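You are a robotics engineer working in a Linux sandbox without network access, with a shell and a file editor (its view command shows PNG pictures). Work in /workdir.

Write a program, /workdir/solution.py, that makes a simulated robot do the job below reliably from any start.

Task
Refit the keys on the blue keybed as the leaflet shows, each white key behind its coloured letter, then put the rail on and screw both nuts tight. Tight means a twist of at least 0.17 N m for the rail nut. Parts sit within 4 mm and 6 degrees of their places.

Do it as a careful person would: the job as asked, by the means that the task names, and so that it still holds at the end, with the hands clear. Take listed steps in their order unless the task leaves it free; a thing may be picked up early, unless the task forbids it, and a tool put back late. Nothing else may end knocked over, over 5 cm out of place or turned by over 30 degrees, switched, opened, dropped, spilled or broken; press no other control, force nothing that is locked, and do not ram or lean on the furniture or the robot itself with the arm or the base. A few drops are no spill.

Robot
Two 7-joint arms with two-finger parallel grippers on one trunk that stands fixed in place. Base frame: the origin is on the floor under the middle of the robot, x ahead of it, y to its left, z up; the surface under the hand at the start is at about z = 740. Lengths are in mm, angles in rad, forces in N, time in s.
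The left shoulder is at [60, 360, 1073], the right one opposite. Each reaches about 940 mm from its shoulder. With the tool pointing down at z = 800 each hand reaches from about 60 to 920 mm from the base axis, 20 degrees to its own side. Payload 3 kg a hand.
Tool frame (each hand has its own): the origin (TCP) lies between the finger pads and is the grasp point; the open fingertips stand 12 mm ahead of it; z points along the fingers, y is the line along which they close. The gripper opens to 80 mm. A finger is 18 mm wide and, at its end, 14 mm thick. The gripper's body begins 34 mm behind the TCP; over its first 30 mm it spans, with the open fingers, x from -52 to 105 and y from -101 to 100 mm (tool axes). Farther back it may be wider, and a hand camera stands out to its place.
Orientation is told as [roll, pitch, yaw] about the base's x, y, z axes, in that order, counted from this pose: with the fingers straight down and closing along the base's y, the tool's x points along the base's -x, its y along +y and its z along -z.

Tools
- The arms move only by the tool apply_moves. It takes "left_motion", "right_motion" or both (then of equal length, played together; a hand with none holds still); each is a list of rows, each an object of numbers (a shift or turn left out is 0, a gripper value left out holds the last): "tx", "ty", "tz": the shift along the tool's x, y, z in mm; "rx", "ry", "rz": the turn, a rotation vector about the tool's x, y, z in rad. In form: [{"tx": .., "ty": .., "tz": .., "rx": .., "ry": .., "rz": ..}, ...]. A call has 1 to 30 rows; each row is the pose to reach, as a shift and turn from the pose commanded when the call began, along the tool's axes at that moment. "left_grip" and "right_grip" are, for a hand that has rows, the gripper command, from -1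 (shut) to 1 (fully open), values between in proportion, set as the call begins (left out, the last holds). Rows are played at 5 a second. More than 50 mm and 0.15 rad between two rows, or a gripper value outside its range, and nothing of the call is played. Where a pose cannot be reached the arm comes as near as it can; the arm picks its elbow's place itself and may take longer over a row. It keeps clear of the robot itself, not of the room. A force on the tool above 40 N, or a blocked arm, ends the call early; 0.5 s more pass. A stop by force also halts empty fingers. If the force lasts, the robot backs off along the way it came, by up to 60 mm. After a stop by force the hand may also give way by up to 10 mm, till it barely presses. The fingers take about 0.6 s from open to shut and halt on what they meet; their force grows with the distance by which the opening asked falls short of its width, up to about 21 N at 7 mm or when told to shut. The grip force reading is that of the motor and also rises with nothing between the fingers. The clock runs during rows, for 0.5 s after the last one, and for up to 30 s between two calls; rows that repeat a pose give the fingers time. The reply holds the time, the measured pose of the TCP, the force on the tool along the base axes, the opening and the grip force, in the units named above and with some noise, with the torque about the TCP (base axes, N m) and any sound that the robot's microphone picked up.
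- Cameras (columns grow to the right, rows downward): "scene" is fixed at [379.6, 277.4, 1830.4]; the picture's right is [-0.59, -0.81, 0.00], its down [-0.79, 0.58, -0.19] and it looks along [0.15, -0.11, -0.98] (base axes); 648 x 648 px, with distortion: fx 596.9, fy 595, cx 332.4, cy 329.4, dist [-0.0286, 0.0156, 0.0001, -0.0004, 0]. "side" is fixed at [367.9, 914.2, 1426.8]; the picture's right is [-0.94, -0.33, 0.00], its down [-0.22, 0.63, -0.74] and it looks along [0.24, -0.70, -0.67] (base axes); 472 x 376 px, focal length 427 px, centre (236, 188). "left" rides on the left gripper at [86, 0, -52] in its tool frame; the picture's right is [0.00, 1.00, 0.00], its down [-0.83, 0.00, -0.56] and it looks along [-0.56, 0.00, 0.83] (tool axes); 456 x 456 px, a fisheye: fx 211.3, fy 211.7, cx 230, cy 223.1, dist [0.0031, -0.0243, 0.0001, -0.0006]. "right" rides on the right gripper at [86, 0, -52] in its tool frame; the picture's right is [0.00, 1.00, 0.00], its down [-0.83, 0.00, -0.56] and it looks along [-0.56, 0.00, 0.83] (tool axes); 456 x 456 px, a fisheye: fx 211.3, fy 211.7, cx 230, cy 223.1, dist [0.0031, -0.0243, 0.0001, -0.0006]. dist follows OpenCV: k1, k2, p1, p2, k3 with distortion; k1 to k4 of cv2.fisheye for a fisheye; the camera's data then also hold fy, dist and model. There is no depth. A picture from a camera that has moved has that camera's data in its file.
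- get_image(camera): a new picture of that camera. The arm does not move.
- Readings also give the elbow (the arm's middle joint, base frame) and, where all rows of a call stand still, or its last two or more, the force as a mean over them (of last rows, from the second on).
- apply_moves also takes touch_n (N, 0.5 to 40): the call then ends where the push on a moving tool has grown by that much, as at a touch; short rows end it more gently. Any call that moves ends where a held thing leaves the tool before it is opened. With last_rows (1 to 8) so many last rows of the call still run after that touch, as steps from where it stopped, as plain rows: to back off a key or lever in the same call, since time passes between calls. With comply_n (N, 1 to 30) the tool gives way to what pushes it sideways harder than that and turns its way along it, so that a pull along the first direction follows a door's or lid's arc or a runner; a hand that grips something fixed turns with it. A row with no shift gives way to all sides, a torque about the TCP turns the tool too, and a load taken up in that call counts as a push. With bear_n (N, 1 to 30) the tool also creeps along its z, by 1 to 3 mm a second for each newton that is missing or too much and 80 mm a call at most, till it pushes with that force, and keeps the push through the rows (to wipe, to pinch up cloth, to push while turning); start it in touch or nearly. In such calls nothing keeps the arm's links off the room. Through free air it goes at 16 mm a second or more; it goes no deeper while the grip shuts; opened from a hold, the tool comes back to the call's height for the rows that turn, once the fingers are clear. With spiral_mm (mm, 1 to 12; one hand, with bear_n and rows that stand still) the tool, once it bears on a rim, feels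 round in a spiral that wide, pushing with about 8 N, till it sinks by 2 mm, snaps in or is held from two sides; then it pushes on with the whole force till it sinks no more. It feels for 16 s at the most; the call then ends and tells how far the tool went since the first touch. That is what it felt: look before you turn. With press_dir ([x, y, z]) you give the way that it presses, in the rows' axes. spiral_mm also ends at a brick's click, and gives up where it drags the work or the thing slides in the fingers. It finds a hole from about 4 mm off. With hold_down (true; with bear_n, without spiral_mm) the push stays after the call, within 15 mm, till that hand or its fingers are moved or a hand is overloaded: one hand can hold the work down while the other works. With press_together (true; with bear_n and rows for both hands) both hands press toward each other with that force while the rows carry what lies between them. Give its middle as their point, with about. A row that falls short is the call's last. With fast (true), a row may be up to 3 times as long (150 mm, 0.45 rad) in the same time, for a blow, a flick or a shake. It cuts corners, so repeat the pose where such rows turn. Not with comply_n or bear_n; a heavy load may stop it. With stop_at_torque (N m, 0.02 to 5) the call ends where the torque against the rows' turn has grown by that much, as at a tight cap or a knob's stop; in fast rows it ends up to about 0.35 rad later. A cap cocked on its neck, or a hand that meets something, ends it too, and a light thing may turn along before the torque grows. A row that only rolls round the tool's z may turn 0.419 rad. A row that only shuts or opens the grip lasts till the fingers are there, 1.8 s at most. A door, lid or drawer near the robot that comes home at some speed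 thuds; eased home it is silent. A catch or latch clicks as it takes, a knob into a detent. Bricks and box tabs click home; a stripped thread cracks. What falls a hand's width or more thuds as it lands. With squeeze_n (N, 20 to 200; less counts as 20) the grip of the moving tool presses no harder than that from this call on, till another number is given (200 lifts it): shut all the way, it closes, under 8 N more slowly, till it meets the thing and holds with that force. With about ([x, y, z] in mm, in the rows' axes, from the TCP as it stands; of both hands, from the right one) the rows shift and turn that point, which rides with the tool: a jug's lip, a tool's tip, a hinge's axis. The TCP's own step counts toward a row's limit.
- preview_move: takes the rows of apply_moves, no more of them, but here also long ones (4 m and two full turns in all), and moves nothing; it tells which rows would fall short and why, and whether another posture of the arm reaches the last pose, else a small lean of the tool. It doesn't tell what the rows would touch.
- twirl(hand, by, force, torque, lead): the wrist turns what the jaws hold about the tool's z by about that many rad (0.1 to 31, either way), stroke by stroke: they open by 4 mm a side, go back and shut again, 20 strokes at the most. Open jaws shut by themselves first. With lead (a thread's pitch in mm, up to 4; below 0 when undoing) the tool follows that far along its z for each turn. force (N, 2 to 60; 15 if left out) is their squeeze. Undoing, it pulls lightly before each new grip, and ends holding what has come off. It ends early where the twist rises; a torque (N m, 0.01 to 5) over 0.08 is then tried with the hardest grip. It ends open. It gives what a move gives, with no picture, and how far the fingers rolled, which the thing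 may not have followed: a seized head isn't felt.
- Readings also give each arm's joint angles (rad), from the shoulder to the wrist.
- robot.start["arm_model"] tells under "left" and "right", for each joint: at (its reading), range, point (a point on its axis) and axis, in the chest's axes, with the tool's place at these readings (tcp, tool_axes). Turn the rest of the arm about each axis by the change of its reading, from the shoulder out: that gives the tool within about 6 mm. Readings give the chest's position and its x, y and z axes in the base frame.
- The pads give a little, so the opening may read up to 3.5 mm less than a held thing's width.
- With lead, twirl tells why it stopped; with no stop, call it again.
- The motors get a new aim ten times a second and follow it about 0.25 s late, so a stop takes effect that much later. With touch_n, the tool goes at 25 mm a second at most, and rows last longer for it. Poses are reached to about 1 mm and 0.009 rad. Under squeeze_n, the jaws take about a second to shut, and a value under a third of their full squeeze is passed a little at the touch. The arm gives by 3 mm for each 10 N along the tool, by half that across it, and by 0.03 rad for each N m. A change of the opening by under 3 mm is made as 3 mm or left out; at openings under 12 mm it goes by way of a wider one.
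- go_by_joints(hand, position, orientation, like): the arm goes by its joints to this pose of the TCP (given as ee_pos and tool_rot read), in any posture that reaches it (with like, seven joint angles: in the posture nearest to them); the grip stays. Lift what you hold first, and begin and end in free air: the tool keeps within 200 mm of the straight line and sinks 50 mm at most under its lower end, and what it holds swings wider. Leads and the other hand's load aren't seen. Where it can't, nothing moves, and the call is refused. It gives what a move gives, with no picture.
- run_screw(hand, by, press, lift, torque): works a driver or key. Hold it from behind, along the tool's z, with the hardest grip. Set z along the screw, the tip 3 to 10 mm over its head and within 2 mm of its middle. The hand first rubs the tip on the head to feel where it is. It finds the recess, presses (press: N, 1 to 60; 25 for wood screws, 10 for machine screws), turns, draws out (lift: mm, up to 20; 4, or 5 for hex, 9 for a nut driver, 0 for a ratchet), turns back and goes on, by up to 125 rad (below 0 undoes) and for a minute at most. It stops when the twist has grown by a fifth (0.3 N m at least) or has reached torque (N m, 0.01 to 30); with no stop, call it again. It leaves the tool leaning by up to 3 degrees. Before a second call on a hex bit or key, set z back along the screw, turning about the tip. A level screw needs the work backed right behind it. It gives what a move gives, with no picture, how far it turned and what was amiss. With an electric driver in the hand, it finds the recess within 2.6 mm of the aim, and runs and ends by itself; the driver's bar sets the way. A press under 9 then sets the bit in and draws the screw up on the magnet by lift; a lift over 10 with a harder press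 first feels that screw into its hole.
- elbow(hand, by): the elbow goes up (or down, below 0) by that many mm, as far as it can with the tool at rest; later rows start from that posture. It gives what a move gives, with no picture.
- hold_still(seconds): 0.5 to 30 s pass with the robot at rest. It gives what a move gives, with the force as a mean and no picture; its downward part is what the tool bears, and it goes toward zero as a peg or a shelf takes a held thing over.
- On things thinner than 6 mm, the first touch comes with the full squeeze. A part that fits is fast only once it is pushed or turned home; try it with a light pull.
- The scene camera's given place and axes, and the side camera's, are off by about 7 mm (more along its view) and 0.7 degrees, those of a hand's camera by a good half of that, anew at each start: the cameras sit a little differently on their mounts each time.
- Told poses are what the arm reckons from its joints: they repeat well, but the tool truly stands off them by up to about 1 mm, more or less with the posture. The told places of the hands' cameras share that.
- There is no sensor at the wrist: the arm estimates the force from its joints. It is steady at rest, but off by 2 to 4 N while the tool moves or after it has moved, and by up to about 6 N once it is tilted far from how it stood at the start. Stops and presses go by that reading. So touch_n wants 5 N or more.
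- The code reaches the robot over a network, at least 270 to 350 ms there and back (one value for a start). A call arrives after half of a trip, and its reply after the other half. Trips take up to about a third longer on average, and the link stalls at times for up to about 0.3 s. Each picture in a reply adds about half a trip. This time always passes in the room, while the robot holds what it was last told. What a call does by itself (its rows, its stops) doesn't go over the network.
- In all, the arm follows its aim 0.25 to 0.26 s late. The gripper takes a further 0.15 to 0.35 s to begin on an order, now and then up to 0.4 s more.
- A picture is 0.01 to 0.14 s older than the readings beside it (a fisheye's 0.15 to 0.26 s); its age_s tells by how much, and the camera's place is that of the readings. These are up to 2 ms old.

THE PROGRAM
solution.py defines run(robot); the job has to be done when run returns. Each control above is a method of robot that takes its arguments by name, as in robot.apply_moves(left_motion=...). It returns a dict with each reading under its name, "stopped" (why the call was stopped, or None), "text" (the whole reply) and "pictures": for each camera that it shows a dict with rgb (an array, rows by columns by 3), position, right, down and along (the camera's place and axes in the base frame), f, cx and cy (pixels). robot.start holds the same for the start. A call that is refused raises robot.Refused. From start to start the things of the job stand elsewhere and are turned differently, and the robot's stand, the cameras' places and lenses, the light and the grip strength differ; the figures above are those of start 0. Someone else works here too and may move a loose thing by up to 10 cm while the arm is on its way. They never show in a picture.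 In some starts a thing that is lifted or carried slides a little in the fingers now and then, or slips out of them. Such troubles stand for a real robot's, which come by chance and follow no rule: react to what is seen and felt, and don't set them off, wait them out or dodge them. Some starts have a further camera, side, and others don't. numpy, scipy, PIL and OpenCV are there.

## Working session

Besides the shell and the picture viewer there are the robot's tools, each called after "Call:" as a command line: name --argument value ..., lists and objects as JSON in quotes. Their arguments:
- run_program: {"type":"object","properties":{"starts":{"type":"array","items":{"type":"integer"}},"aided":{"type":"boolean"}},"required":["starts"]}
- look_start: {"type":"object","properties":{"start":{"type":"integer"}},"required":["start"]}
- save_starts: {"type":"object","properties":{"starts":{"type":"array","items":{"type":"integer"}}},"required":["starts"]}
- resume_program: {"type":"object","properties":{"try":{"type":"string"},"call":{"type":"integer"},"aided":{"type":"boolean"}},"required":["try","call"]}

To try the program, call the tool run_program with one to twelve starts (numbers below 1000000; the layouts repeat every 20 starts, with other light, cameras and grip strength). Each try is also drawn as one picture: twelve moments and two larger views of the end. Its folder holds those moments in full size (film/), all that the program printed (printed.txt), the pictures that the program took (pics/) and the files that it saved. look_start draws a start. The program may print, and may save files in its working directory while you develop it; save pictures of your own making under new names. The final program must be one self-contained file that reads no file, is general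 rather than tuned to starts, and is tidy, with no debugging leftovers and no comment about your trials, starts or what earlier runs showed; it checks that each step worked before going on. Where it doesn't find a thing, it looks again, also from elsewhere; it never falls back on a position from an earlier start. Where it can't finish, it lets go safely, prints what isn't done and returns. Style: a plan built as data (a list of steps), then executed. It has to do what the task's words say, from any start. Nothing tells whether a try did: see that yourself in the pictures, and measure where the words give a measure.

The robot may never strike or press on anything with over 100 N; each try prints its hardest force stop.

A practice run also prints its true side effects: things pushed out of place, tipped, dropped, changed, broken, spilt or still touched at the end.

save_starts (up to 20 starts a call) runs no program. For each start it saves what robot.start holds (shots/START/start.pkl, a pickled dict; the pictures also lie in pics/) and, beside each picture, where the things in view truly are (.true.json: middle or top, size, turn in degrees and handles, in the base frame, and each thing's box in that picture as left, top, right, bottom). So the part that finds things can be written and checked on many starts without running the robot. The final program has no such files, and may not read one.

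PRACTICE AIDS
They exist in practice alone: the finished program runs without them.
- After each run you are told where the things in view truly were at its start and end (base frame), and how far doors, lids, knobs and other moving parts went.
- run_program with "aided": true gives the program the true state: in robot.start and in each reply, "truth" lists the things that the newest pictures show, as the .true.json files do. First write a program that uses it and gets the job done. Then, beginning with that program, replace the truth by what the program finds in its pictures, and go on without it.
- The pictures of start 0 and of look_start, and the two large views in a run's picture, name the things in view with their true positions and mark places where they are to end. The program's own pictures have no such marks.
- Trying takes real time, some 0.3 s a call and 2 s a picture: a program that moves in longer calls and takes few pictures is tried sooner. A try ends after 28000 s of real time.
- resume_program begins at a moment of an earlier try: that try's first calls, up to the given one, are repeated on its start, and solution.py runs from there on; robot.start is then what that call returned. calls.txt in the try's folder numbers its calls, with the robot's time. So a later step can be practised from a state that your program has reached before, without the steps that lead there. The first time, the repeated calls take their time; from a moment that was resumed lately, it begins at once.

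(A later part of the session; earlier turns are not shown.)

```bash
cd /workdir; cat src/d_bench.py
```

```text
# ---------------------------------------------------------------- what lies where

TABLE = 740.0
GOOD_MATCH = {'bed': 0.48, 'white': 0.64, 'black': 0.56, 'rail': 0.6, 'nut': 0.55, 'leaflet': 0.4}
LEAST_EVIDENCE = {'white': 20, 'black': 14, 'rail': 20, 'nut': 7}
LAYERS = {'white': 0, 'black': 0, 'rail': 1, 'nut': 2}
# Doubts: how far a thing may be off along and about its own axes.
UNSURE = np.array([5, 5, 4, 0.015, 0.015, 0.05])
NUDGED = np.array([2, 2, 0.7, 0.004, 0.01, 0.015])
TUMBLED = np.array([6, 6, 8, 0.1, 0.2, 0.07])
IN_HAND = np.array([0.5, 3, 2, 0.04, 0.01, 0.005])
SEATED = np.array([0.5, 1, 1.5, 0.015, 0.01, 0.005])
LEAFLET_UNSURE = np.array([45, 45, 0, 0, 0, 0.13])
BED_UNSURE = np.array([6, 6, 0.3, 0.002, 0.002, 0.04])
BED_NUDGED = np.array([1.5, 1.5, 0.5, 0.001, 0.001, 0.01])


def well_seen(thing, lenience=0.0):
    return thing.match > GOOD_MATCH[thing.shape.kind] - lenience


def beyond_doubt(thing):
    return thing.match > 0.85 and thing.evidence > 40


def lying(shape, level, quarters=0):
    """A thing that lies on a level, rolled about its long axis. A nut's fourth lie is to lean on rim and boss."""
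    roll = 0.8 if shape is NUT and quarters == 3 else quarters * np.pi / 2
    lowest = carry(pose(ry=roll), shape.corners)[:, 2].min()
    return Thing(shape, pose(z=level - lowest, ry=roll))


def miss(thing, place):
    """How far a thing's farthest corner is off a pose."""
    corners = thing.shape.corners * ((0, 0, 1) if thing.shape is NUT else 1)
    return min(np.abs(carry(np.linalg.inv(twin) @ thing.place, corners) - corners).max()
               for twin in twins(thing.shape, place))


class Bench:
    """The bed with the parts that are fitted, the leaflet, and the loose parts whose places are known."""

    def __init__(self):
        self.bed = Thing(BED, pose(z=TABLE))
        self.leaflet = Thing(LEAFLET, pose(2000, 0, TABLE))
        self.fitted = {}
        self.loose, self.spurned = [], []
        self.top = None  # the top view of the last search
        self.front = None  # the x up to which there surely is table: the floor beyond its edge can look the same
        self.lenience = 0.0  # by how much a thing that is expected may look worse, when a step is tried again

    @property
    def things(self):
        return [self.bed, self.leaflet] + self.loose

    @property
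    def level(self):
        return self.bed.place[2, 3]

    def solids(self, but=None):
        return Solids([thing for thing in self.things if thing is not but])

    def seats(self, shape):
        """The poses that the next part of a shape may take on the bed."""
        name = next(name for name, part in PARTS.items() if part.shape is shape and name not in self.fitted)
        return twins(shape, self.bed.place @ PARTS[name].seat)

    def set_fitted(self, name, seat):
        """Note where on the bed a part sits; None takes it off."""
        self.fitted.pop(name, None)
        if seat is not None:
            self.fitted[name] = seat
        self.bed.riders = [(PARTS[name].shape, seat) for name, seat in self.fitted.items()]

    def missing(self):
        """The shapes of the parts that are neither fitted nor found."""
        shapes = [part.shape for name, part in PARTS.items() if name not in self.fitted]
        for thing in self.loose:
            shapes.remove(thing.shape)
        return shapes

    def track(self, thing, views, doubt):
        """Fit a thing near its known pose. The pose changes only if the pictures show it there."""
        before, results = thing.place, []
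        guesses = [(before, False, 0), (before, True, 0.1)]
        if thing.shape is NUT and doubt is NUDGED:  # only a close look tells which way up a loose nut lies
            guesses.append((before @ NUT_OVER, True, 0.15))
        for guess, coarse, handicap in guesses:
            thing.place = guess
            if coarse:
                snap(thing, views, self.things, doubt * 2)
            fit([thing], views, self.things, [doubt], jitter=len(views) > 1)
            results.append((thing.match - handicap, thing.match, thing.evidence, thing.place))
        _, thing.match, thing.evidence, place = max(results, key=lambda result: result[0])
        seen = well_seen(thing, self.lenience)
        thing.place = place if seen else before
        return seen

    def sits(self, name, views):
        """Whether the pictures show a part on its seat; None where they cannot tell."""
        shape, known = PARTS[name].shape, self.fitted.get(name)
        seat = self.bed.place @ (PARTS[name].seat if known is None else known)
        if shape is BLACK:  # from straight above, its empty slot looks just as dark
            eyes = [carry(np.linalg.inv(seat), view.place[:3, 3]) for view in views]
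            views = [view for view, eye in zip(views, eyes) if abs(eye[0]) > 0.5 * (eye[2] - 30)]
        thing = Thing(shape, seat)
        self.set_fitted(name, None)
        others = [other for other in self.things if other not in self.doubles(name)]
        fit([thing], views, others, [SEATED], reaches=(2.5, 1.5))
        self.set_fitted(name, known)
        self.last = round(thing.match, 2), round(thing.evidence), round(miss(thing, seat), 1)  #D
        if thing.match > 0.53:
            return bool(miss(thing, seat) < 3)
        return False if thing.evidence < -2.5 else None

    def doubles(self, name):
        """The loose thing, if any, that may just be a part on its seat, seen amiss."""
        shape, seat = PARTS[name]
        return [thing for thing in self.loose if thing.shape is shape and miss(thing, self.bed.place @ seat) < 20][:1]

    def seems_off(self, name, views):
        """Whether the pictures show a fitted part's seat empty. What lies under the rail or a nut cannot leave."""
        covered = any(LAYERS[PARTS[other].shape.kind] > LAYERS[PARTS[name].shape.kind] for other in self.fitted)
        return not covered and self.sits(name, views) is False

    def review(self, views):
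        """Bring up to date which parts are fitted."""
        for name, (shape, seat) in PARTS.items():
            if name in self.fitted:
                if self.seems_off(name, views):
                    print('  review: off', name, self.last)  #D
                    self.set_fitted(name, None)
            elif (shape in self.missing() or self.doubles(name)) and self.sits(name, views):
                print('  review: on', name, self.last)  #D
                self.loose = [thing for thing in self.loose if thing not in self.doubles(name)]
                self.set_fitted(name, seat)

    def find_leaflet(self, views):
        """If the pictures do not show where it stands, keep clear of all the room behind the bed."""
        x, y = self.bed.place[:2, 3]
        self.leaflet.place = pose(x + 190, y, self.level)
        if not self.track(self.leaflet, views, LEAFLET_UNSURE / 2):
            self.leaflet.place = pose(x + 145, y, self.level)
        print('leaflet', self.leaflet.place[:3, 3].round(), round(heading(self.leaflet.place), 2), round(self.leaflet.match, 2))  #D

    def find_bed(self, views, middle, radius, calibrate=False):
        top, before = TopView(views, middle - radius, middle + radius), self.bed.place
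        self.bed.place = pose(z=self.level)
        for place in top.search(self.bed, 2):
            self.bed.place = place
            snap(self.bed, views, [], BED_UNSURE)
            fit([self.bed], views, [], [BED_UNSURE], True, calibrate, reaches=(8, 6, 4, 2.5, 1.5))
            print('bed', self.bed.place[:3, 3].round(1), round(self.bed.match, 2))  #D
            if well_seen(self.bed):
                return True
        self.bed.place = before
        return False

    def candidates(self, top, lies, doubt, spare):
        """The poses that the pictures and the laws of rest allow for the missing parts, lying in these ways."""
        missing, solids = self.missing(), self.solids()
        for (height, quarters), shape in itertools.product(lies, dict.fromkeys(missing)):
            if shape is BLACK and quarters == 2:  # it does not stand on its cap
                continue
            things = (Thing(shape, place) for place in top.search(lying(shape, self.level + height, quarters), 40))
            things = (thing for thing in things if self.on_table(thing, top, solids) and not self.buried(thing, 0.5)
                      and self.afloat(thing, solids) < 12)
            for rough in list(itertools.islice(things, missing.count(shape) + spare)):
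                for turn in (0, np.pi) if shape is BLACK or (shape is NUT and quarters % 2) else (0,):
                    thing = Thing(shape, pose(*rough.middle, rz=turn) @ pose(*-rough.middle) @ rough.place)
                    for size in (1, 0.6) if doubt is TUMBLED else (1,):
                        snap(thing, top.views, self.things, doubt * size)
                        fit([thing], top.views, self.things, [doubt * size], reaches=(5, 4, 2.5, 1.5))
                    self.tried.append((thing, height, quarters))  #D
                    if well_seen(thing) and self.on_table(thing, top, solids):
                        if beyond_doubt(thing) or self.afloat(thing, solids) < 4:
                            yield thing

    def find_loose(self, views, low, high, fallen=False):
        """Search the pictures for the missing parts: upright, or if they may have fallen, in any lie and on things.

        Tells what else looked like a missing part, but was seen too poorly to be taken for it.
        """
        self.tried = []  #D
        self.top = top = TopView(views, low, high, self.things)
        found = list(self.candidates(top, [(6, 0)], UNSURE, 3))
        if fallen and sum(map(beyond_doubt, found)) < len(self.missing()):
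            found += self.candidates(top, grid((6,), range(4)), TUMBLED, 2)
            middle = self.bed.place[:2, 3]
            if (middle > low - 100).all() and (middle < high + 100).all():
                top = TopView(views, middle - 240, middle + 240, self.things)
                found += self.candidates(top, grid((22, 38, 54), range(4)), TUMBLED, 1)
        least, hunches = (1 - 5 * self.lenience) * (1 if fallen else 0.3), []
        for thing in found:
            thing.evidence *= 0.4 ** sum(Solids([thing]).distance(point[None])[0] < 10 for point in self.spurned)
        for thing in sorted(found, key=lambda thing: -thing.evidence):
            took = thing.shape in self.missing() and thing.evidence > least * LEAST_EVIDENCE[thing.shape.kind] and not self.buried(thing, 0.1) and not self.at_seat(thing)  #D
            print('  found', took, thing.shape.kind, thing.place[:3, 3].round(), 'roll', round(np.arctan2(-thing.place[2, 0], thing.place[2, 2]), 2), 'pitch', round(thing.place[2, 1], 2), round(thing.evidence), round(thing.match, 2), round(thing.ground, 2))  #D
            if thing.shape in self.missing() and not self.buried(thing, 0.1) and not self.at_seat(thing):
                if thing.evidence > least * LEAST_EVIDENCE[thing.shape.kind]:
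                    self.loose.append(thing)
                elif all(np.linalg.norm(thing.middle - hunch.middle) > 80 for hunch in hunches):
                    hunches.append(thing)
        return hunches

    def spurn(self, thing):
        """Forget a thing that may be a mere likeness, and trust the next find at its place less."""
        self.loose.remove(thing)
        self.spurned.append(thing.middle)

    def in_tray(self, points):
        """Whether any of the points lies within a tray: under the level of its mat, which a narrow rim runs round."""
        rim = [(x + dx, y + dy, self.level + 9) for x, y, _ in points[points[:, 2] < self.level + 7]
               for dx, dy in grid((-6, 6), (-6, 6))]
        return bool(rim) and self.top.paint_at('mat', np.array(rim)).max() > 0.6

    def at_seat(self, thing):
        return any(shape is thing.shape and miss(thing, self.bed.place @ seat) < 4 for shape, seat in PARTS.values())

    def in_the_way(self):
        """The loose things that lie on the bed: the uppermost first, and last the keys that these may just press down."""
        inward, doubles = np.linalg.inv(self.bed.place), sum(map(self.doubles, PARTS), [])
        things = sorted(self.loose, key=lambda thing: (thing in doubles, -thing.middle[2]))
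        return [thing for thing in things if (np.abs(carry(inward, thing.skin())[:, :2]) < (112, 100)).all(axis=1).any()]

    def on_table(self, thing, top, solids):
        """Whether a thing is in full view, with table, mat or known things round it."""
        skin = thing.skin()
        ring = np.vstack([skin[::4] + step for step in grid((-22, 22), (-22, 22), (0,))])
        ring[:, 2] = skin[:, 2].mean()
        ring = ring[Solids([thing]).distance(ring) > 10]
        ring[:, 2] = self.level + 10
        ground = (top.paint_at('mat', ring) + top.paint_at('wood', ring) > 0.3) | (solids.distance(ring) < 12)
        thing.ground = ground.mean()  #D
        behind = carry(np.linalg.inv(self.leaflet.place), skin.mean(axis=0))
        return (ground.mean() > 0.6 and (behind[0] < 15 or abs(behind[1]) > 210)
                and any(view.shows(skin).mean() > 0.85 for view in top.views))

    def afloat(self, thing, solids):
        """How far a thing is from all that could bear it: a mat, the rail's blocks or a known thing."""
        return min(thing.skin()[:, 2].min() - self.level - (19 if thing.shape is RAIL else 11), solids.gap(thing))

    def buried(self, thing, share):
        """Whether more than a share of a thing lies within known things or under the table's top."""
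        core = carry(thing.place, thing.shape.core)
        return np.mean((self.solids().distance(core) < 0) | (core[:, 2] < self.level - 1)) > share

    def calibrate(self, views):
        """Fit all things and the cameras' mounts together."""
        doubts = [BED_UNSURE] + [UNSURE] * len(self.loose)
        fit([self.bed] + self.loose, views, [], doubts, jitter=True, calibrate=True)
```

```bash
cd /workdir; cat src/e_arm.py
```

```text
# ---------------------------------------------------------------- moving

DOWN = np.diag([-1.0, 1.0, -1.0, 1.0])  # the tool's pose at zero roll, pitch and yaw
UP = np.array([0.0, 0.0, 1.0])
FINGERTIP = 12.0


class Trouble(Exception):
    """Something did not go as planned; the step has to look again and start over."""


def first(choices, complaint):
    for choice in choices:
        return choice
    raise Trouble(complaint)


def cheapest_first(choices):
    """Of pairs of a cost and a choice, the choices in order."""
    return [choice for _, choice in sorted(choices, key=lambda pair: pair[0])]


def tool_pose(x, y, z, yaw=0.0, lean=0.0, roll=0.0):
    """Fingers down, then leaned so that they point away from the hand camera, rolled sideways and turned."""
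    return pose(x, y, z, rz=yaw) @ pose(rx=roll) @ pose(ry=-lean) @ DOWN


def raised(place, by):
    return pose(z=by) @ place


def at_height(place, z):
    return raised(place, z - place[2, 3])


def wrapped(angle):
    return (angle + np.pi) % (2 * np.pi) - np.pi


class Chain:
    """An arm's joints: where they put the tool, and which of their angles reach a pose."""

    def __init__(self, start, name):
        model, chest, tool = start['arm_model'][name], pose(*start['chest position']), np.eye(4)
        chest[:3, :3] = np.transpose(start['chest axes'])
        tool[:3, :3], tool[:3, 3] = np.transpose(model['tool_axes']), model['tcp']
        self.at, self.tool = np.array(model['at']), chest @ tool
        self.points, self.axes = carry(chest, model['point']), model['axis'] @ chest[:3, :3].T
        self.middle, self.range = np.mean(model['range'], axis=1), np.ptp(model['range'], axis=1) / 2

    def forward(self, joints):
        """The tool's pose, and how it shifts and turns with each joint."""
        place, axes, points = np.eye(4), [], []
        for axis, point, angle in zip(self.axes, self.points, joints - self.at):
            axes.append(place[:3, :3] @ axis)
            points.append(carry(place, point))
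            turn = pose(0, 0, 0, *axis * angle)
            turn[:3, 3] = point - turn[:3, :3] @ point
            place = place @ turn
        place = place @ self.tool
        return place, np.hstack([np.cross(axes, place[:3, 3] - points) @ place[:3, :3], axes @ place[:3, :3]]).T

    def solve(self, target):
        """The angles that reach a pose nearest to the middles of their ranges, and the most that one is off its middle."""
        joints, scale = self.middle.copy(), np.array([1, 1, 1, 200, 200, 200])
        for ease in [0.3] * 14 + [0] * 4:
            place, slopes = self.forward(joints)
            slopes, error = slopes * scale[:, None] * self.range, offset(place, target) * scale
            pull = ease * (self.middle - joints) / self.range
            step = pull + slopes.T @ np.linalg.solve(slopes @ slopes.T + 400 * np.eye(6), error - slopes @ pull)
            joints += step * self.range / max(1, 4 * np.abs(step).max())
        joints = self.middle + wrapped(joints - self.middle)
        return joints, np.abs((joints - self.middle) / self.range).max() if np.linalg.norm(error) < 2 else np.inf


class Arm:
    UPPER_ARM, FOREARM, FOREARM_BEND, WRIST_OFFSET, HAND_LENGTH = 326.5, 392.5, 0.21, 88.0, 207.0

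    def __init__(self, robot, name):
        self.robot, self.name, self.side = robot, name, 1 if name == 'left' else -1
        self.camera, self.parked = Camera(), False
        self.tangled = False  # in a posture that it has to leave by the joints
        self.held = self.hold = self.refuge = None  # the thing in the fingers, its hold, and where to leave it
        self.chain = chain = Chain(robot.start, name)
        self.shoulder, self.sense = chain.points[1], -np.sign(chain.axes[6] @ chain.tool[:3, 2])
        self.wrist_middle, self.wrist_range = self.sense * chain.middle[6], chain.range[6]
        self.read(robot.start)

    def read(self, reply):
        self.reply, self.opening = reply, reply[self.name + '_width']
        self.joints = np.array(reply[self.name + '_joint angles'])
        self.place = np.eye(4)
        self.place[:3, :3] = Rotation.from_euler('xyz', reply[self.name + '_tool_rot']).as_matrix()
        self.place = pose(*reply[self.name + '_ee_pos']) @ self.place @ DOWN
        if reply['stopped']: print('  STOP', self.name, self.place[:3, 3], reply['stopped'], reply[self.name + '_force'])  #D
        if self.held:
            self.held.place = self.place @ np.linalg.inv(self.hold.tool)
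        if self.has_lost():
            raise Trouble('the part slipped out of the fingers')

    def has_lost(self):
        return self.held is not None and self.opening < self.hold.width - 7

    def posture(self, place):
        """With the elbow up: the reach left at a tool pose, and the last joint's angle from its middle."""
        axis, forearm = place[:3, 2], place[:3, 3] - self.shoulder
        for _ in range(2):
            wrist = place[:3, 3] - self.HAND_LENGTH * axis - self.shoulder
            wrist -= self.WRIST_OFFSET * unit(forearm - (forearm @ axis) * axis)
            span = np.linalg.norm(wrist)
            cosine = (self.FOREARM ** 2 + span ** 2 - self.UPPER_ARM ** 2) / (2 * self.FOREARM * span)
            dip = np.arccos(min(cosine, 1)) + self.FOREARM_BEND - np.arcsin(wrist[2] / span)
            forearm = unit(wrist * (1, 1, 0)) * np.cos(dip) - UP * np.sin(dip)
        turn = np.arctan2(-forearm @ place[:3, 1], -forearm @ place[:3, 0])
        return self.UPPER_ARM + self.FOREARM - span, wrapped(turn - self.wrist_middle)

    def spare(self, place):
        """The reach to spare at a tool pose; below zero where the arm cannot take it."""
        reach, turn = self.posture(place)
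        return min(reach, 100 * (self.wrist_range - abs(turn)))

    def inward(self, place):
        """The level direction from a pose toward the shoulder."""
        return unit((self.shoulder - place[:3, 3]) * (1, 1, 0))

    def angles(self, place):
        """A tool pose as its position, its tilt and its yaw, which is counted on through the wrist's range."""
        turn = Rotation.from_matrix((place @ DOWN)[:3, :3])
        yaw = 2 * np.arctan2(*turn.as_quat()[2:])
        dx, dy = place[:2, 3] - self.shoulder[:2]
        about = np.arctan2(dy, dx) + self.wrist_middle + self.posture(place)[1]
        return np.r_[place[:3, 3], (turn * Rotation.from_rotvec(-yaw * UP)).as_rotvec(), about + wrapped(yaw - about)]

    def between(self, start, end, pace):
        ends = self.angles(start), self.angles(end)
        span = ends[1] - ends[0]
        count = 1 + int(max(np.linalg.norm(span[:3]) / pace, np.linalg.norm(span[3:]) / 0.13))
        return [pose(*row[:6]) @ pose(rz=row[6]) @ DOWN for row in np.linspace(*ends, count + 1)[1:]]

    def rows(self, way):
        return [dict(zip(('tx', 'ty', 'tz', 'rx', 'ry', 'rz'), offset(self.place, place).tolist())) for place in way]

    def play(self, way, opening=None, **options):
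        options[self.name + '_motion'] = self.rows(way)
        if opening is not None:
            options[self.name + '_grip'] = float(np.clip(opening / 40 - 1, -1, 1))
        self.parked = False
        self.read(self.robot.apply_moves(**options))
        return not self.reply['stopped']

    def move(self, *targets, pace=45, opening=None):
        """Go through free air by way of the targets."""
        targets, short = list(targets), 0
        while short < 3:
            legs = [self.between(a, b, pace) for a, b in zip([self.place] + targets, targets)]
            way = sum(legs, [])
            if not self.play(way[:20] + way[-1:] * (len(way) <= 20), opening):
                raise Trouble(f'the {self.name} arm was stopped: {self.reply["stopped"]}')
            if np.linalg.norm(offset(self.place, way[:20][-1]) * [1, 1, 1, 100, 100, 100]) > 4:
                print('  SHORT', self.name, offset(self.place, way[:20][-1]).round(2), self.place[:3, 3].round(), self.reply[self.name + '_joint angles'])  #D
                short += 1
                if short == 2:
                    self.raise_elbow()
            elif len(way) <= 20:
                return
            targets = targets[min(np.searchsorted(np.cumsum([len(leg) for leg in legs]), 21), len(targets) - 1):]
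        self.tangled = True
        raise Trouble(f'the {self.name} arm cannot reach its aim')

    def unwind(self):
        """Roll the hand about its own axis till the wrist is well away from its stops."""
        turn = self.sense * self.joints[6] - self.wrist_middle
        if abs(turn) > 1.5:
            self.play([self.place @ pose(rz=angle) for angle in np.linspace(0, turn - np.sign(turn), 16)[1:]])

    def is_wound_up(self):
        """Whether the joints that roll the arm's links have wandered toward their stops."""
        return np.abs(self.joints[:5:2]).max() > 1.8

    def turn_joints(self, joints, place=None):
        """Go by the joints to a posture, or to the nearest one that gives the tool a pose."""
        place = self.chain.forward(joints)[0] if place is None else place
        turns = Rotation.from_matrix((place @ DOWN)[:3, :3]).as_euler('xyz')
        self.parked = False
        self.read(self.robot.go_by_joints(hand=self.name, position=place[:3, 3].tolist(), orientation=turns.tolist(),
                                          like=joints.tolist()))
        print('  joints', self.name, self.joints, 'off', np.abs(self.joints - joints).max().round(2), round(self.reply['clock']))  #D
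        if self.reply['stopped']:
            raise Trouble(f'the {self.name} arm was stopped: {self.reply["stopped"]}')

    def raise_elbow(self):
        self.read(self.robot.elbow(hand=self.name, by=200))
        print('  elbow', self.reply[self.name + '_joint angles'], self.reply['text'][:60] if self.reply['stopped'] else '')  #D

    def elbow_drift(self):
        """How far the elbow has wandered out of the upright plane through shoulder and wrist."""
        wrist = self.place[:3, 3] - self.HAND_LENGTH * self.place[:3, 2]
        return abs(unit(np.cross(wrist - self.shoulder, UP)) @ (self.reply[self.name + '_elbow'] - self.shoulder))

    def settle(self, target):
        """Take out what is left of the way to a pose."""
        for _ in range(3):
            self.play(self.between(self.place, target, 20) + [target])
            if np.linalg.norm(offset(self.place, target) * [1, 1, 0.5, 20, 40, 80]) < 0.35:
                break

    def feel(self, target, opening=None, force=6):
        """Go slowly toward a pose and stop at a touch. Tells how much of the way is left."""
        left = np.inf
        while True:
            self.play(self.between(self.place, target, 10)[-30:], opening, touch_n=force)
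            before, left = left, np.linalg.norm(target[:3, 3] - self.place[:3, 3])
            if left < 1.5 or left > before - 1.5:  # the force reading is unsteady: only a second stop there is a touch
                return left

    def search_hole(self):
        """With the held part resting on a stud's end, feel round till it slips over."""
        self.play([self.place] * 2, bear_n=7, spiral_mm=3.5, press_dir=(-self.place[2, :3]).tolist())

    def grip(self, opening):
        self.play([self.place], opening)

    def close_on(self, thing, hold):
        """Shut the fingers on a thing. If they do not stop at its width, they open again."""
        opening = self.opening
        self.grip(0)
        print('  grip', self.opening, self.reply[self.name + '_finger_force'])  #D
        if not -4 < self.opening - hold.width < 2:
            print('  width', self.opening, hold.width)  #D
            self.grip(opening)
            raise Trouble('the fingers did not close on the part')
        self.held, self.hold = thing, hold._replace(tool=np.linalg.inv(thing.place) @ self.place)

    def let_go(self, play=5):
        thing, self.held = self.held, None
        self.grip(self.hold.width + play)
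        return thing

    def load(self, opening=None):
        """The hand with what it holds, as one thing."""
        hand = Thing(hand_shape(round(max(self.opening, opening or 0))), self.place)
        hand.riders = [(self.held.shape, np.linalg.inv(self.hold.tool))] if self.held else []
        return hand

    def look(self):
        picture = self.robot.get_image(camera=self.name)['pictures'][self.name]
        return View(picture, self.camera, self.place, self.opening)


# ---------------------------------------------------------------- ways to hold a part

Hold = namedtuple('Hold', 'cost tool width')  # tool: the tool's pose in the part's frame
Grasp = namedtuple('Grasp', 'cost arm start hold')  # start: the part's pose as the fingers take it
# Along a part: the best place to take it, and the first and last from which it can be fitted.
HOLD_SPANS = {'white': (10, -26, 46), 'black': (33, -18, 48), 'rail': (0, -75, 75), 'nut': (0, 0, 0)}
HOLD_DEPTHS = {'white': 8.5, 'black': 8.5, 'rail': 9.5, 'nut': 10.5}
SPARE = 12.0


def roll_of(thing):
    """How a thing lies: by how many quarter turns it is rolled about its long axis, and by what angle more."""
    if thing.shape is NUT:
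        return 2 * (thing.place[2, 2] < -0.3), 0.0
    roll = np.arctan2(-thing.place[2, 0], thing.place[2, 2])
    quarters = round(roll / (np.pi / 2))
    return quarters % 4, roll - quarters * np.pi / 2


def lies_level(thing):
    return thing.place[2, 2] > np.cos(0.2)


def levelled(thing):
    """A thing's pose without the slight tilt that closing fingers take out anyway."""
    quarters, rest = roll_of(thing)
    middle = pose(z=thing.shape.middle[2])
    if thing.shape is NUT and abs(thing.place[2, 2]) > 0.985:
        return pose(*(thing.place @ middle)[:3, 3], ry=quarters * np.pi / 2) @ np.linalg.inv(middle)
    return thing.place @ middle @ pose(ry=-np.clip(rest, -0.25, 0.25)) @ np.linalg.inv(middle)


@functools.lru_cache
def holds(shape, quarters=0, anywhere=False):
    """The holds on a part that lies rolled by so many quarter turns: those fit for seating it, or all."""
    best, front, back = HOLD_SPANS[shape.kind]
    leans, rolls, rises = (0, 0.12, 0.24, -0.12, -0.24, -0.4), (0,), (0,)
    if anywhere:
        leans, rolls = (0, 0.15, 0.3, 0.5, -0.15, -0.3, -0.55), (0, -0.14, 0.14)
        front, back = np.array([-1, 1]) * (shape is not NUT) * (shape.corners[:, 1].max() - 7)
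        rises = {'nut': (0, 4.5), 'black': (0, 10)}.get(shape.kind, (0,))
        leans += (-0.65, -0.8, -1.1) * (shape is NUT)
    turn, found = pose(ry=quarters * np.pi / 2), []
    for y in np.linspace(front, back, 1 + int(back - front) // 11):
        pinched = [body for body in shape.solid if body.corners[:, 1].min() < y + 10 > y - 10 < body.corners[:, 1].max()]
        if len(pinched) > 1 and shape is not NUT and anywhere:
            continue
        body = carry(turn, pinched[0].corners)
        middle, width = (body[:, 0].min() + body[:, 0].max()) / 2, np.ptp(body[:, 0])
        top = body[:, 2].max()
        tips = min(top, KEY_HEIGHT) - HOLD_DEPTHS[shape.kind]  # a black key's tapered cap gives a poor hold
        tips = max(tips, carry(turn, shape.corners)[:, 2].min() + 2.5)
        shallow = [rise for rise in rises if rise == 0 or tips + rise < top - 5]
        for lean, flip, roll, rise in itertools.product(leans, (0, 1)[:1 + (shape.sweep > np.pi)], rolls, shallow):
            z = tips + rise + FINGERTIP * np.cos(lean) + 7 * abs(np.sin(lean))
            tool = np.linalg.inv(turn) @ tool_pose(middle, y, z, np.pi * (0.5 + flip), lean, roll)
            cost = abs(y - best) / 10 + 5 * abs(lean) + 15 * flip * (not anywhere) + 100 * abs(roll) + 3 * rise
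            found.append(Hold(cost, tool, width))
    return sorted(found, key=lambda hold: hold.cost)


def hand_in(hold, play=0, back=0):
    """The hand in a part's frame, opened wider than the part by some play and drawn back by some way."""
    return Thing(hand_shape(round(hold.width + play)), hold.tool @ pose(z=-back))


def strain(arm, tool):
    """What it costs an arm to take a tool pose."""
    reach, turn = arm.posture(tool)
    spare = min(reach, 100 * (arm.wrist_range - abs(turn)))
    return np.inf if spare < SPARE else max(0, 40 - spare) / 4 + abs(turn) + 10 * np.arccos(min(-tool[2, 2], 1))


def easiest(arm, hold, places):
    """Of several poses of a held part, the one that strains the arm least, after that strain."""
    return min(((strain(arm, place @ hold.tool), place) for place in places), key=lambda choice: choice[0])


def release_height(shape, hold):
    """How far over its seat a part is let go. A key slides the last way, as the fingers stay over its neighbours."""
    tips = carry(hold.tool, grid((-9, 9), (0,), (FINGERTIP,)))[:, 2].min()
    return 0.0 if shape in (RAIL, NUT) else KEY_HEIGHT + 3 - tips


def seating_holds(shape, bench):
    """The holds for the next part of a shape that leave room to open the fingers over its seat."""
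    solids, seat = Solids([bench.bed]), bench.seats(shape)[0]
    rooms = [solids.gap(Thing(finger_shape(round(hold.width + 10)), raised(seat, release_height(shape, hold)) @ hold.tool), 1.5)
             for hold in holds(shape)]
    return [hold for hold, room in zip(holds(shape), rooms) if room > max(rooms) - 0.3]


def grasps(arms, thing, choices=None, goals=None):
    """The ways to take a thing, the easiest first: by any hold, or by those choices that bring it to a goal."""
    found, starts = [], twins(thing.shape, levelled(thing))
    for arm, hold in itertools.product(arms, choices or holds(thing.shape, roll_of(thing)[0], True)):
        cost = hold.cost + 2 * arm.parked + (easiest(arm, hold, goals)[0] if goals else 0)
        if cost < np.inf:
            found += [Grasp(cost + strain(arm, start @ hold.tool), arm, start, hold) for start in starts]
    return sorted((grasp for grasp in found if grasp.cost < np.inf), key=lambda grasp: grasp.cost)


def both_from_above(tools):
    """A part's pose, about the origin, in which two hands that hold it come from above, the first one from the left."""
    across = unit(tools[1][:3, 2] - tools[0][:3, 2])
    down = tools[0][:3, 2] + tools[1][:3, 2] + 0.01 * tools[0][:3, 1]
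    up = -unit(down - (down @ across) * across)
    frame = np.eye(4)
    frame[:3, :3] = np.cross(across, up), across, up
    return frame @ pose(*-(tools[0][:3, 3] + tools[1][:3, 3]) / 2)
```

```bash
cd /workdir; sed -n 1,360p src/f_job.py
```

```text
# ---------------------------------------------------------------- the job

LOOK_HEIGHT = 115.0  # of the tool over the table: the fingertips clear the studs
CARRY_HEIGHT = 46.0  # of a carried part's underside: it clears any key that lies on a mat
NUT_TORQUES = 0.23, 0.3, 0.19  # N m: to run a nut down, to pull it up, and to prove it where the grip slips first
EVERYWHERE = 'everywhere'


class Job:
    def __init__(self, robot):
        self.robot, self.bench = robot, Bench()
        self.arms = [Arm(robot, name) for name in ('left', 'right')]
        self.done, self.attempt = set(), 0
        self.doubted = None  # the point at which to look again if there is trouble
        self.balked = []  # the points at which the fingers met something unknown

    # -- getting about

    def other(self, arm):
        return self.arms[arm is self.arms[0]]

    def go(self, arm, target, opening=None):
        """Go to a pose over all that is on the table, no higher than needed, bending toward the robot if that helps."""
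        solids, ways = self.bench.solids(), []
        load = carry(np.linalg.inv(arm.place), arm.load(opening).skin())
        floor = self.bench.level + (CARRY_HEIGHT if arm.held else LOOK_HEIGHT - FINGERTIP - 3)
        for early, late in ((0, 0), (0, 55), (55, 0), (55, 55), (110, 0), (0, 110), (110, 110)):
            corners = [arm.place, pose(-early) @ arm.place, pose(-late) @ target, target]
            corners = [corner for corner, needed in zip(corners, (True, early, late, True)) if needed]
            if arm.held and any(corner[0, 3] < self.bench.front + 50 for corner in corners[1:-1]):
                continue  # if the part slipped there, it could fall off the table
            flat = [at_height(corner, 0) for corner in corners]
            places = flat[:1] + [place for leg in zip(flat, flat[1:]) for place in arm.between(*leg, 10)]
            points = np.vstack([carry(place, load) for place in places])
            z = max(floor - points[:, 2].min(), solids.lift(points, 8), min(arm.place[2, 3], target[2, 3]))
            ways.append((z + 0.2 * (early + late), [raised(corner, max(0, z - corner[2, 3])) for corner in corners]))
            if z < max(floor - points[:, 2].min(), min(arm.place[2, 3], target[2, 3])) + 10:
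                break
        way = min(ways, key=lambda way: way[0])[1]
        if opening is not None and way[0][2, 3] > arm.place[2, 3] + 3:
            arm.move(way.pop(0))
        stops = [place for before, place in zip([arm.place] + way, way + [target]) if np.abs(place - before).max() > 1e-3]
        arm.move(*stops or [target], opening=opening, pace=20 if arm.held else 45)

    def swing(self, arm, target):
        """Go to a pose by the joints, into an easy posture. The shoulder rises on the way if the hand needs that."""
        if arm.place[2, 3] < self.bench.level + 150:
            arm.play(arm.between(arm.place, at_height(arm.place, self.bench.level + 170), 20))
        solids = Solids(self.bench.things + [self.other(arm).load()])
        load = carry(np.linalg.inv(arm.place), arm.load().skin())

        def room(joints):
            points = carry(arm.chain.forward(joints)[0], load)
            return min(points[:, 2].min() - self.bench.level - 30, solids.distance(points, 30).min())

        way = np.linspace(arm.joints, arm.chain.solve(target)[0], 16)
        bow = np.outer(np.interp(range(16), (0, 5, 10, 15), (0, 1, 1, 0)), np.eye(7)[1])
        way = max((way - lift * bow for lift in (0, 0.2, 0.4, 0.6)), key=lambda way: min(map(room, way[1:])))
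        print('  swing', arm.name, 'room', round(min(map(room, way[1:]))), 'lift', (way[0, 1] * 2 / 3 + way[-1, 1] / 3 - way[5, 1]).round(1))  #D
        arm.tangled = True
        arm.turn_joints(way[5])
        arm.turn_joints(way[10])
        arm.turn_joints(way[15], target)

    def park(self, arm):
        if not arm.parked:
            place = tool_pose(400, 560 * arm.side, TABLE + 280)
            if not arm.tangled:
                self.go(arm, place, None if arm.held else 80)
            if arm.tangled or arm.is_wound_up():
                self.swing(arm, place)
            elif arm.elbow_drift() > 60:
                arm.raise_elbow()
            arm.parked, arm.tangled = True, False

    def travel(self, arm, target, opening=80):
        """Bring an empty hand to a pose, with the other arm out of the way."""
        self.park(self.other(arm))
        self.go(arm, target, opening)

    # -- looking

    def view_from(self, arm, place):
        """A picture from a pose, or from the nearest one that is in reach and has room."""
        solids, inward = self.bench.solids(), arm.inward(place)
        changes = sorted(grid(range(0, 400, 10), np.arange(-5, 6) * 0.2), key=lambda change: change[0] + 200 * abs(change[1]))
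        places = (pose(*inward * way) @ place @ pose(rz=turn) for way, turn in changes)
        places = (place for place in places if arm.spare(place) > 25 and solids.gap(Thing(hand_shape(80), place)) > 12)
        self.travel(arm, first(places, 'there is no place to look from'))
        return arm.look()

    def nearest_arm(self, point):
        return max(self.arms, key=lambda arm: min(arm.spare(tool_pose(*point)), 100) + 30 * (not arm.parked))

    def views_around(self, point):
        arm = self.nearest_arm(point)
        return [self.view_from(arm, tool_pose(point[0] + dx, point[1] + dy, self.bench.level + z, yaw))
                for dx, dy, z, yaw in ((10, 85, 150, -0.7), (-50, 0, 190, 0), (10, -85, 150, 0.7))]

    def view_of_bed(self, x, y=25, arm=None):
        place = self.bench.bed.place @ tool_pose(x, y, LOOK_HEIGHT, np.pi / 2)
        return self.view_from(arm if arm and arm.spare(place) > 25 else self.nearest_arm(place[:3, 3]), place)

    def sweep(self):
        """Pictures of the bed and of the table on both sides of it, from varied places and angles."""
        x, y = self.bench.bed.place[:2, 3] + ((0, 70, -40)[self.attempt // 2 % 3], 0)
        stations = ((0, 420, 190, 0, 0), (-50, 310, 160, 0.35, 1.2), (-10, 270, 190, 0, 0),
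                    (-30, 130, 210, 0, 0), (-60, 100, 160, -0.35, -1.3), (-60, 0, 160, 0, -0.5))
        return [self.view_from(arm, tool_pose(x + dx, y + arm.side * dy, TABLE + z, arm.side * yaw, 0, arm.side * roll))
                for arm in self.arms[::-1] for dx, dy, z, roll, yaw in stations]

    def spot_bed(self):
        """Get the rough places of bed and leaflet: from the room's camera, or else from the hands held high."""
        for arm in self.arms:
            self.park(arm)
        if self.attempt == 0:
            views = [View(self.robot.get_image(camera='scene')['pictures']['scene'], Camera())]
        else:
            views = [self.view_from(arm, tool_pose(420 + 20 * self.attempt, arm.side * y, TABLE + 330))
                     for arm in self.arms for y in (300, 60)]
        for camera in {view.camera for view in views}:
            camera.balance(views)
        places = TopView(views, (300, -600), (1000, 600)).search(Thing(BED, pose(z=TABLE)), 1)
        if not places:
            raise Trouble('the keybed is not to be seen')
        self.bench.bed.place = places[0]
        return views

    def survey(self, _):
        bench = self.bench
        overviews = self.spot_bed()
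        views, middle = self.sweep(), bench.bed.place[:2, 3]
        for arm in self.arms:
            arm.camera.balance(views)
        if not bench.find_bed(views, middle, 200, calibrate=True):
            raise Trouble('the keybed is not where it seemed to be')
        bench.find_leaflet(overviews + views)
        bench.loose = []
        bench.find_loose(views, middle - (330, 640), middle + (290, 640))
        bench.calibrate(views)
        bench.front = sorted(thing.skin()[:, 0].min() for thing in [bench.bed] + bench.loose)[:3][-1] - 32
        print('survey', bench.bed.place[:3, 3].round(1), round(heading(bench.bed.place), 3), [a.camera.error.round(3) for a in self.arms], 'missing', [s.kind for s in bench.missing()])  #D

    def review_bed(self):
        """Look at the bed from both sides: where it stands, and which parts sit on it."""
        bench = self.bench
        views = [self.view_of_bed(x) for x in (-65, 65)]
        if not bench.track(bench.bed, views, BED_NUDGED):
            middle = bench.bed.place[:3, 3]
            if not bench.find_bed(self.views_around(middle), middle[:2], 260):
                raise Trouble('the keybed is not to be seen')
            views = [self.view_of_bed(x) for x in (-65, 65)]
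            bench.track(bench.bed, views, BED_NUDGED)
        bench.review(views)
        return views

    def look_again(self, point=None):
        """Bring up to date what is known around a point, or of the whole table."""
        bench = self.bench
        print('  look again', point)  #D
        middle, size = (bench.bed.place[:2, 3], np.array([330, 640])) if point is None else (point[:2], np.array([260, 260]))
        from_bed = np.linalg.norm(bench.bed.place[:2, 3] - middle)
        bed_views = self.review_bed() if from_bed < 220 else []
        if from_bed < 110 and not bench.missing() and not bench.in_the_way():
            return
        views = bed_views + (self.sweep() if point is None else self.views_around(point))
        for thing in list(bench.loose):
            if (np.abs(thing.place[:2, 3] - middle) < size - 40).all() and not bench.track(thing, views, NUDGED):
                if thing.evidence < -5 or np.linalg.norm(thing.place[:2, 3] - middle) < 100:
                    bench.loose.remove(thing)
        hunches = bench.find_loose(views, middle - size, middle + size, fallen=True)
        if bed_views:  # a part may only have seemed to be off, as a fallen one covers it
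            bench.review(bed_views)
        if point is None:
            for hunch in hunches[:3]:
                if hunch.shape in bench.missing():
                    self.look_again(hunch.middle)
            if bench.missing():
                bench.spurned = []

    def find(self, shape):
        """The loose things of a shape, the nearest to the bed first."""
        things = [thing for thing in self.bench.loose if thing.shape is shape]
        if not things:
            self.doubted = EVERYWHERE
            raise Trouble('the part is not to be seen')
        return sorted(things, key=lambda thing: np.linalg.norm(thing.middle - self.bench.bed.middle))

    def see_bed(self, views):
        if not self.bench.track(self.bench.bed, views, BED_NUDGED):
            self.doubted = self.bench.bed.place[:3, 3]
            raise Trouble('the keybed is not where it was')

    # -- taking and putting down

    def has_room(self, solids, tool, opening, room):
        """Whether the hand keeps so much room at a pose, also from the table and the trays."""
        bench, hand = self.bench, Thing(hand_shape(round(opening)), tool)
        body, skin = carry(tool, hand.shape.solid[4].corners), hand.skin()
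        return (body[:, 2].min() > bench.level + 14 + room and skin[:, 2].min() > bench.level + min(room, 1)
                and solids.gap(hand, room + 1) > room and not bench.in_tray(skin))

    def opening_for(self, solids, tool, width, room):
        return next((width + play for play in (14, 9, 5) if self.has_room(solids, tool, width + play, room)), None)

    def clear(self, thing, found, rooms=(4, 1.5)):
        """Those grasps that leave room for the hand, the roomy ones first."""
        solids = self.bench.solids(but=thing)
        for room, grasp in itertools.product(rooms, found):
            tool = grasp.start @ grasp.hold.tool
            if all(np.linalg.norm(tool[:3, 3] - point) > 14 for point in self.balked):
                if self.opening_for(solids, tool, grasp.hold.width, room):
                    yield grasp

    def pick(self, thing, grasp, refuge):
        arm, hold, bench = grasp.arm, grasp.hold, self.bench
        before = thing.place  #D
        self.doubted = thing.place[:3, 3]
        tool = grasp.start @ hold.tool
        self.travel(arm, at_height(tool, max(bench.level + LOOK_HEIGHT, tool[2, 3] + 60)))
        if not bench.track(thing, [arm.look()], NUDGED):
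            bench.spurn(thing)
            raise Trouble('the part is not where it was')
        if thing.place[:3, 2] @ grasp.start[:3, 2] < 0.8:
            raise Trouble('the part lies otherwise than it seemed to')
        print('  pick', arm.name, 'moved', offset(before, thing.place).round(3), 'match', round(thing.match, 2), 'hold', offset(DOWN, hold.tool).round(2), 'spare', round(arm.spare(tool)))  #D
        start = min(twins(thing.shape, levelled(thing)), key=lambda twin: np.abs(twin - grasp.start)[:3, :3].sum())
        tool = start @ hold.tool
        openings = (self.opening_for(bench.solids(but=thing), tool, hold.width, room) for room in (1.5, 0))
        opening = first(filter(None, openings), 'there is no room for the fingers')
        arm.move(tool @ pose(z=-35), opening=opening)
        left, seen = arm.feel(tool), thing.place
        if not bench.track(thing, [arm.look()], NUDGED) or miss(thing, seen) > 6:
            raise Trouble('the part is not between the fingers')
        print('  between', offset(start, thing.place).round(3), round(thing.match, 2))  #D
        self.balked.append(tool[:3, 3])
        if left > 2:
            raise Trouble('the fingers met something beside the part')
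        thing.place = start @ pose(y=offset(start, thing.place)[1])
        arm.close_on(thing, hold)
        bench.loose.remove(thing)
        arm.refuge, self.balked = refuge, []

    def put_down(self, arm):
        """Set the held part on the free place that was chosen for it, by touch."""
        if arm.tangled:
            self.swing(arm, raised(arm.refuge, 170) @ arm.hold.tool)
        self.go(arm, raised(arm.refuge, 20) @ arm.hold.tool)
        arm.feel(raised(arm.refuge, -12) @ arm.hold.tool)
        self.doubted = arm.refuge[:3, 3]
        self.bench.loose.append(arm.let_go(9))
        if arm.tangled:
            self.park(arm)

    # -- getting a part ready that cannot be fitted from where it lies

    def free_places(self, thing, arm):
        """Level poses for a thing on bare mat or table near an arm: first those from which it is easy to fit."""
        bench, seats, choices = self.bench, self.bench.seats(thing.shape), seating_holds(thing.shape, self.bench)
        middle = (thing.place[:3, 3] + seats[0][:3, 3]) / 2 - (90, 0, 0)
        middle[1] = arm.side * max(arm.side * middle[1], -40)
        view = self.view_from(self.nearest_arm(middle), tool_pose(middle[0] + 20, middle[1], bench.level + 220))
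        top, solids = TopView([view], middle[:2] - 340, middle[:2] + 340), bench.solids(but=thing)
        length = np.ptp(thing.shape.corners[:, 1])
        footprint = grid(np.linspace(-24, 24, 7), np.linspace(-10 - length / 2, 10 + length / 2, 20), [0])
        spots, awkward = sorted(grid(*[np.arange(-240, 241, 16)] * 2), key=np.linalg.norm), []
        for (dx, dy), (paint, height), quarter in itertools.product(spots, (('mat', 9), ('wood', 0)), range(4)):
            place = pose(middle[0] + dx, middle[1] + dy, bench.level + height, rz=quarter * np.pi / 2)
            points = carry(place, footprint)
            if (points[:, 0].min() > bench.front and top.paint_at(paint, points).min() > 0.25
                    and solids.distance(points + (0, 0, 10)).min() > 5):
                onward = grasps(self.arms, Thing(thing.shape, place), choices, seats)
                cost = next((grasp.cost for grasp in self.clear(thing, onward[:10], [6])), np.inf)
                if cost < 17:
                    yield place
                elif cost < np.inf or not lies_level(thing) or thing in bench.in_the_way():
                    awkward.append((cost, place))
        yield from cheapest_first(awkward)

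    def passes(self, thing, grasp):
        """The ways to pass a part that lies rolled over into the other hand, which takes it from its top."""
        giver, taker = grasp.arm, self.other(grasp.arm)
        least = 1.5 if thing.shape is NUT else 9
        for hold in holds(thing.shape, 0, True):
            hold = hold._replace(tool=pose(rz=np.pi / 2 * (thing.shape is NUT)) @ hold.tool)  # on a nut the fingers cross
            if all(Solids([hand_in(shut)]).gap(hand_in(other, play, back), 10) > least
                   for play, back in ((0, 0), (12, 0), (12, 10), (12, 20))
                   for shut, other in ((grasp.hold, hold), (hold, grasp.hold))):
                yield from ((taker, hold, place) for place in self.meetings((grasp.hold.tool, hold.tool)[::giver.side])[:1])

    def meetings(self, tools):
        """The poses in mid-air, the easiest first, at which both hands have room to take a part and to draw back."""
        solids, x, found = self.bench.solids(), np.clip(self.bench.front + 110, 520, 630), []
        for yaw, pitch in grid((0, -0.4, 0.4), np.linspace(-1.5, 1.5, 7)):
            place = pose(x, 0, self.bench.level + 240, rz=yaw) @ pose(ry=pitch) @ both_from_above(tools)
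            stands = [(arm, place @ tool @ pose(z=-back)) for arm, tool in zip(self.arms, tools) for back in (0, 130)]
            cost = max(arm.chain.solve(stand)[1] for arm, stand in stands)
            if cost < 0.8 and all(self.has_room(solids, stand, 80, 30) for _, stand in stands):
                found.append((cost + 0.06 * abs(pitch), place))
        print('  meetings', len(found), np.round(min([c for c, _ in found] + [9]), 2))  #D
        return cheapest_first(found)

    def hand_over(self, giver, taker, hold, place, refuge):
        thing = giver.held
        self.doubted = place[:3, 3]
        self.swing(giver, place @ giver.hold.tool)
        self.swing(taker, thing.place @ hold.tool @ pose(z=-130))
        try:
            taker.move(thing.place @ hold.tool @ pose(z=-45), opening=hold.width + 14)
            seen = Thing(thing.shape, thing.place)
            self.bench.track(seen, [taker.look()], IN_HAND[[2, 1, 0, 4, 4, 3]] + NUDGED)
            print('  meet', offset(thing.place, seen.place).round(3), round(seen.match, 2))  #D
            if taker.feel(seen.place @ hold.tool) > 2.5:
                raise Trouble('the hands did not meet')
            taker.close_on(seen, hold)
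            taker.refuge = refuge
            giver.let_go(10)
        finally:
            empty = taker if giver.held else giver
            empty.move(empty.place @ pose(z=-130))
            self.park(empty)

    def carry_aside(self, thing):
        """Bring a thing to a free place, upright. Tells whether there was a way."""
        found = itertools.islice(self.clear(thing, grasps(self.arms, thing)), 150)
        if roll_of(thing)[0]:
            ways = ((grasp, *way) for grasp in found for way in itertools.islice(self.passes(thing, grasp), 3))
            ways = list(itertools.islice(ways, 15))
        else:
            ways = [(grasp, grasp.arm, grasp.hold, None) for grasp in found]
        solids = self.bench.solids(but=thing)
        for place in self.free_places(thing, ways[0][1]) if ways else ():
            for grasp, arm, hold, meeting in ways:
                cost, goal = easiest(arm, hold, twins(thing.shape, place))
                if cost < np.inf and self.opening_for(solids, goal @ hold.tool, hold.width, 4):
                    print('  aside to', goal[:3, 3], round(heading(goal), 2), 'quarters', roll_of(thing), arm.name, offset(DOWN, hold.tool).round(2))  #D
                    self.pick(thing, grasp, goal if arm is grasp.arm else grasp.start)
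                    if arm is not grasp.arm:
                        self.hand_over(grasp.arm, arm, hold, meeting, goal)
                    self.put_down(arm)
                    return True
        return False

    def stroke(self, thing, points, shift, press=0.0):
        """Set shut fingertips at one of some points and move them level. Tells whether there was a way."""
        solids, yaw = self.bench.solids(but=thing), np.arctan2(shift[1], shift[0])
        edge = 9 * (press > 0)  # leaning fingers press with their lower edge
        tools = [tool_pose(*point, yaw + quarter * np.pi / 2, lean) @ pose(-edge * np.sign(lean), 0, -FINGERTIP)
                 for point in points for quarter in range(4) for lean in (0, 0.25, -0.25, -0.5, -0.7)]
        choices = [(strain(arm, tool) + strain(arm, pose(*shift) @ tool) + np.linalg.norm(tool[:3, 3] - points[0]) / 8,
                    arm, tool) for arm in self.arms for tool in tools]
        for cost, arm, tool in sorted(choices, key=lambda choice: choice[0]):
            if cost < np.inf and all(self.has_room(solids, pose(*way) @ tool, 0, 2) for way in np.linspace(0, shift, 5)):
                print('  stroke', arm.name, offset(DOWN, tool).round(2), shift.round(), press)  #D
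                self.doubted = thing.middle + shift / 2
                self.travel(arm, raised(tool, 30), 0)
                arm.feel(raised(tool, -2 * press))
                start = raised(arm.place, -press)
                way = [start] * 2 + arm.between(start, pose(*shift) @ start, 2.5)
                while way and arm.play(way[:30], touch_n=15):
```

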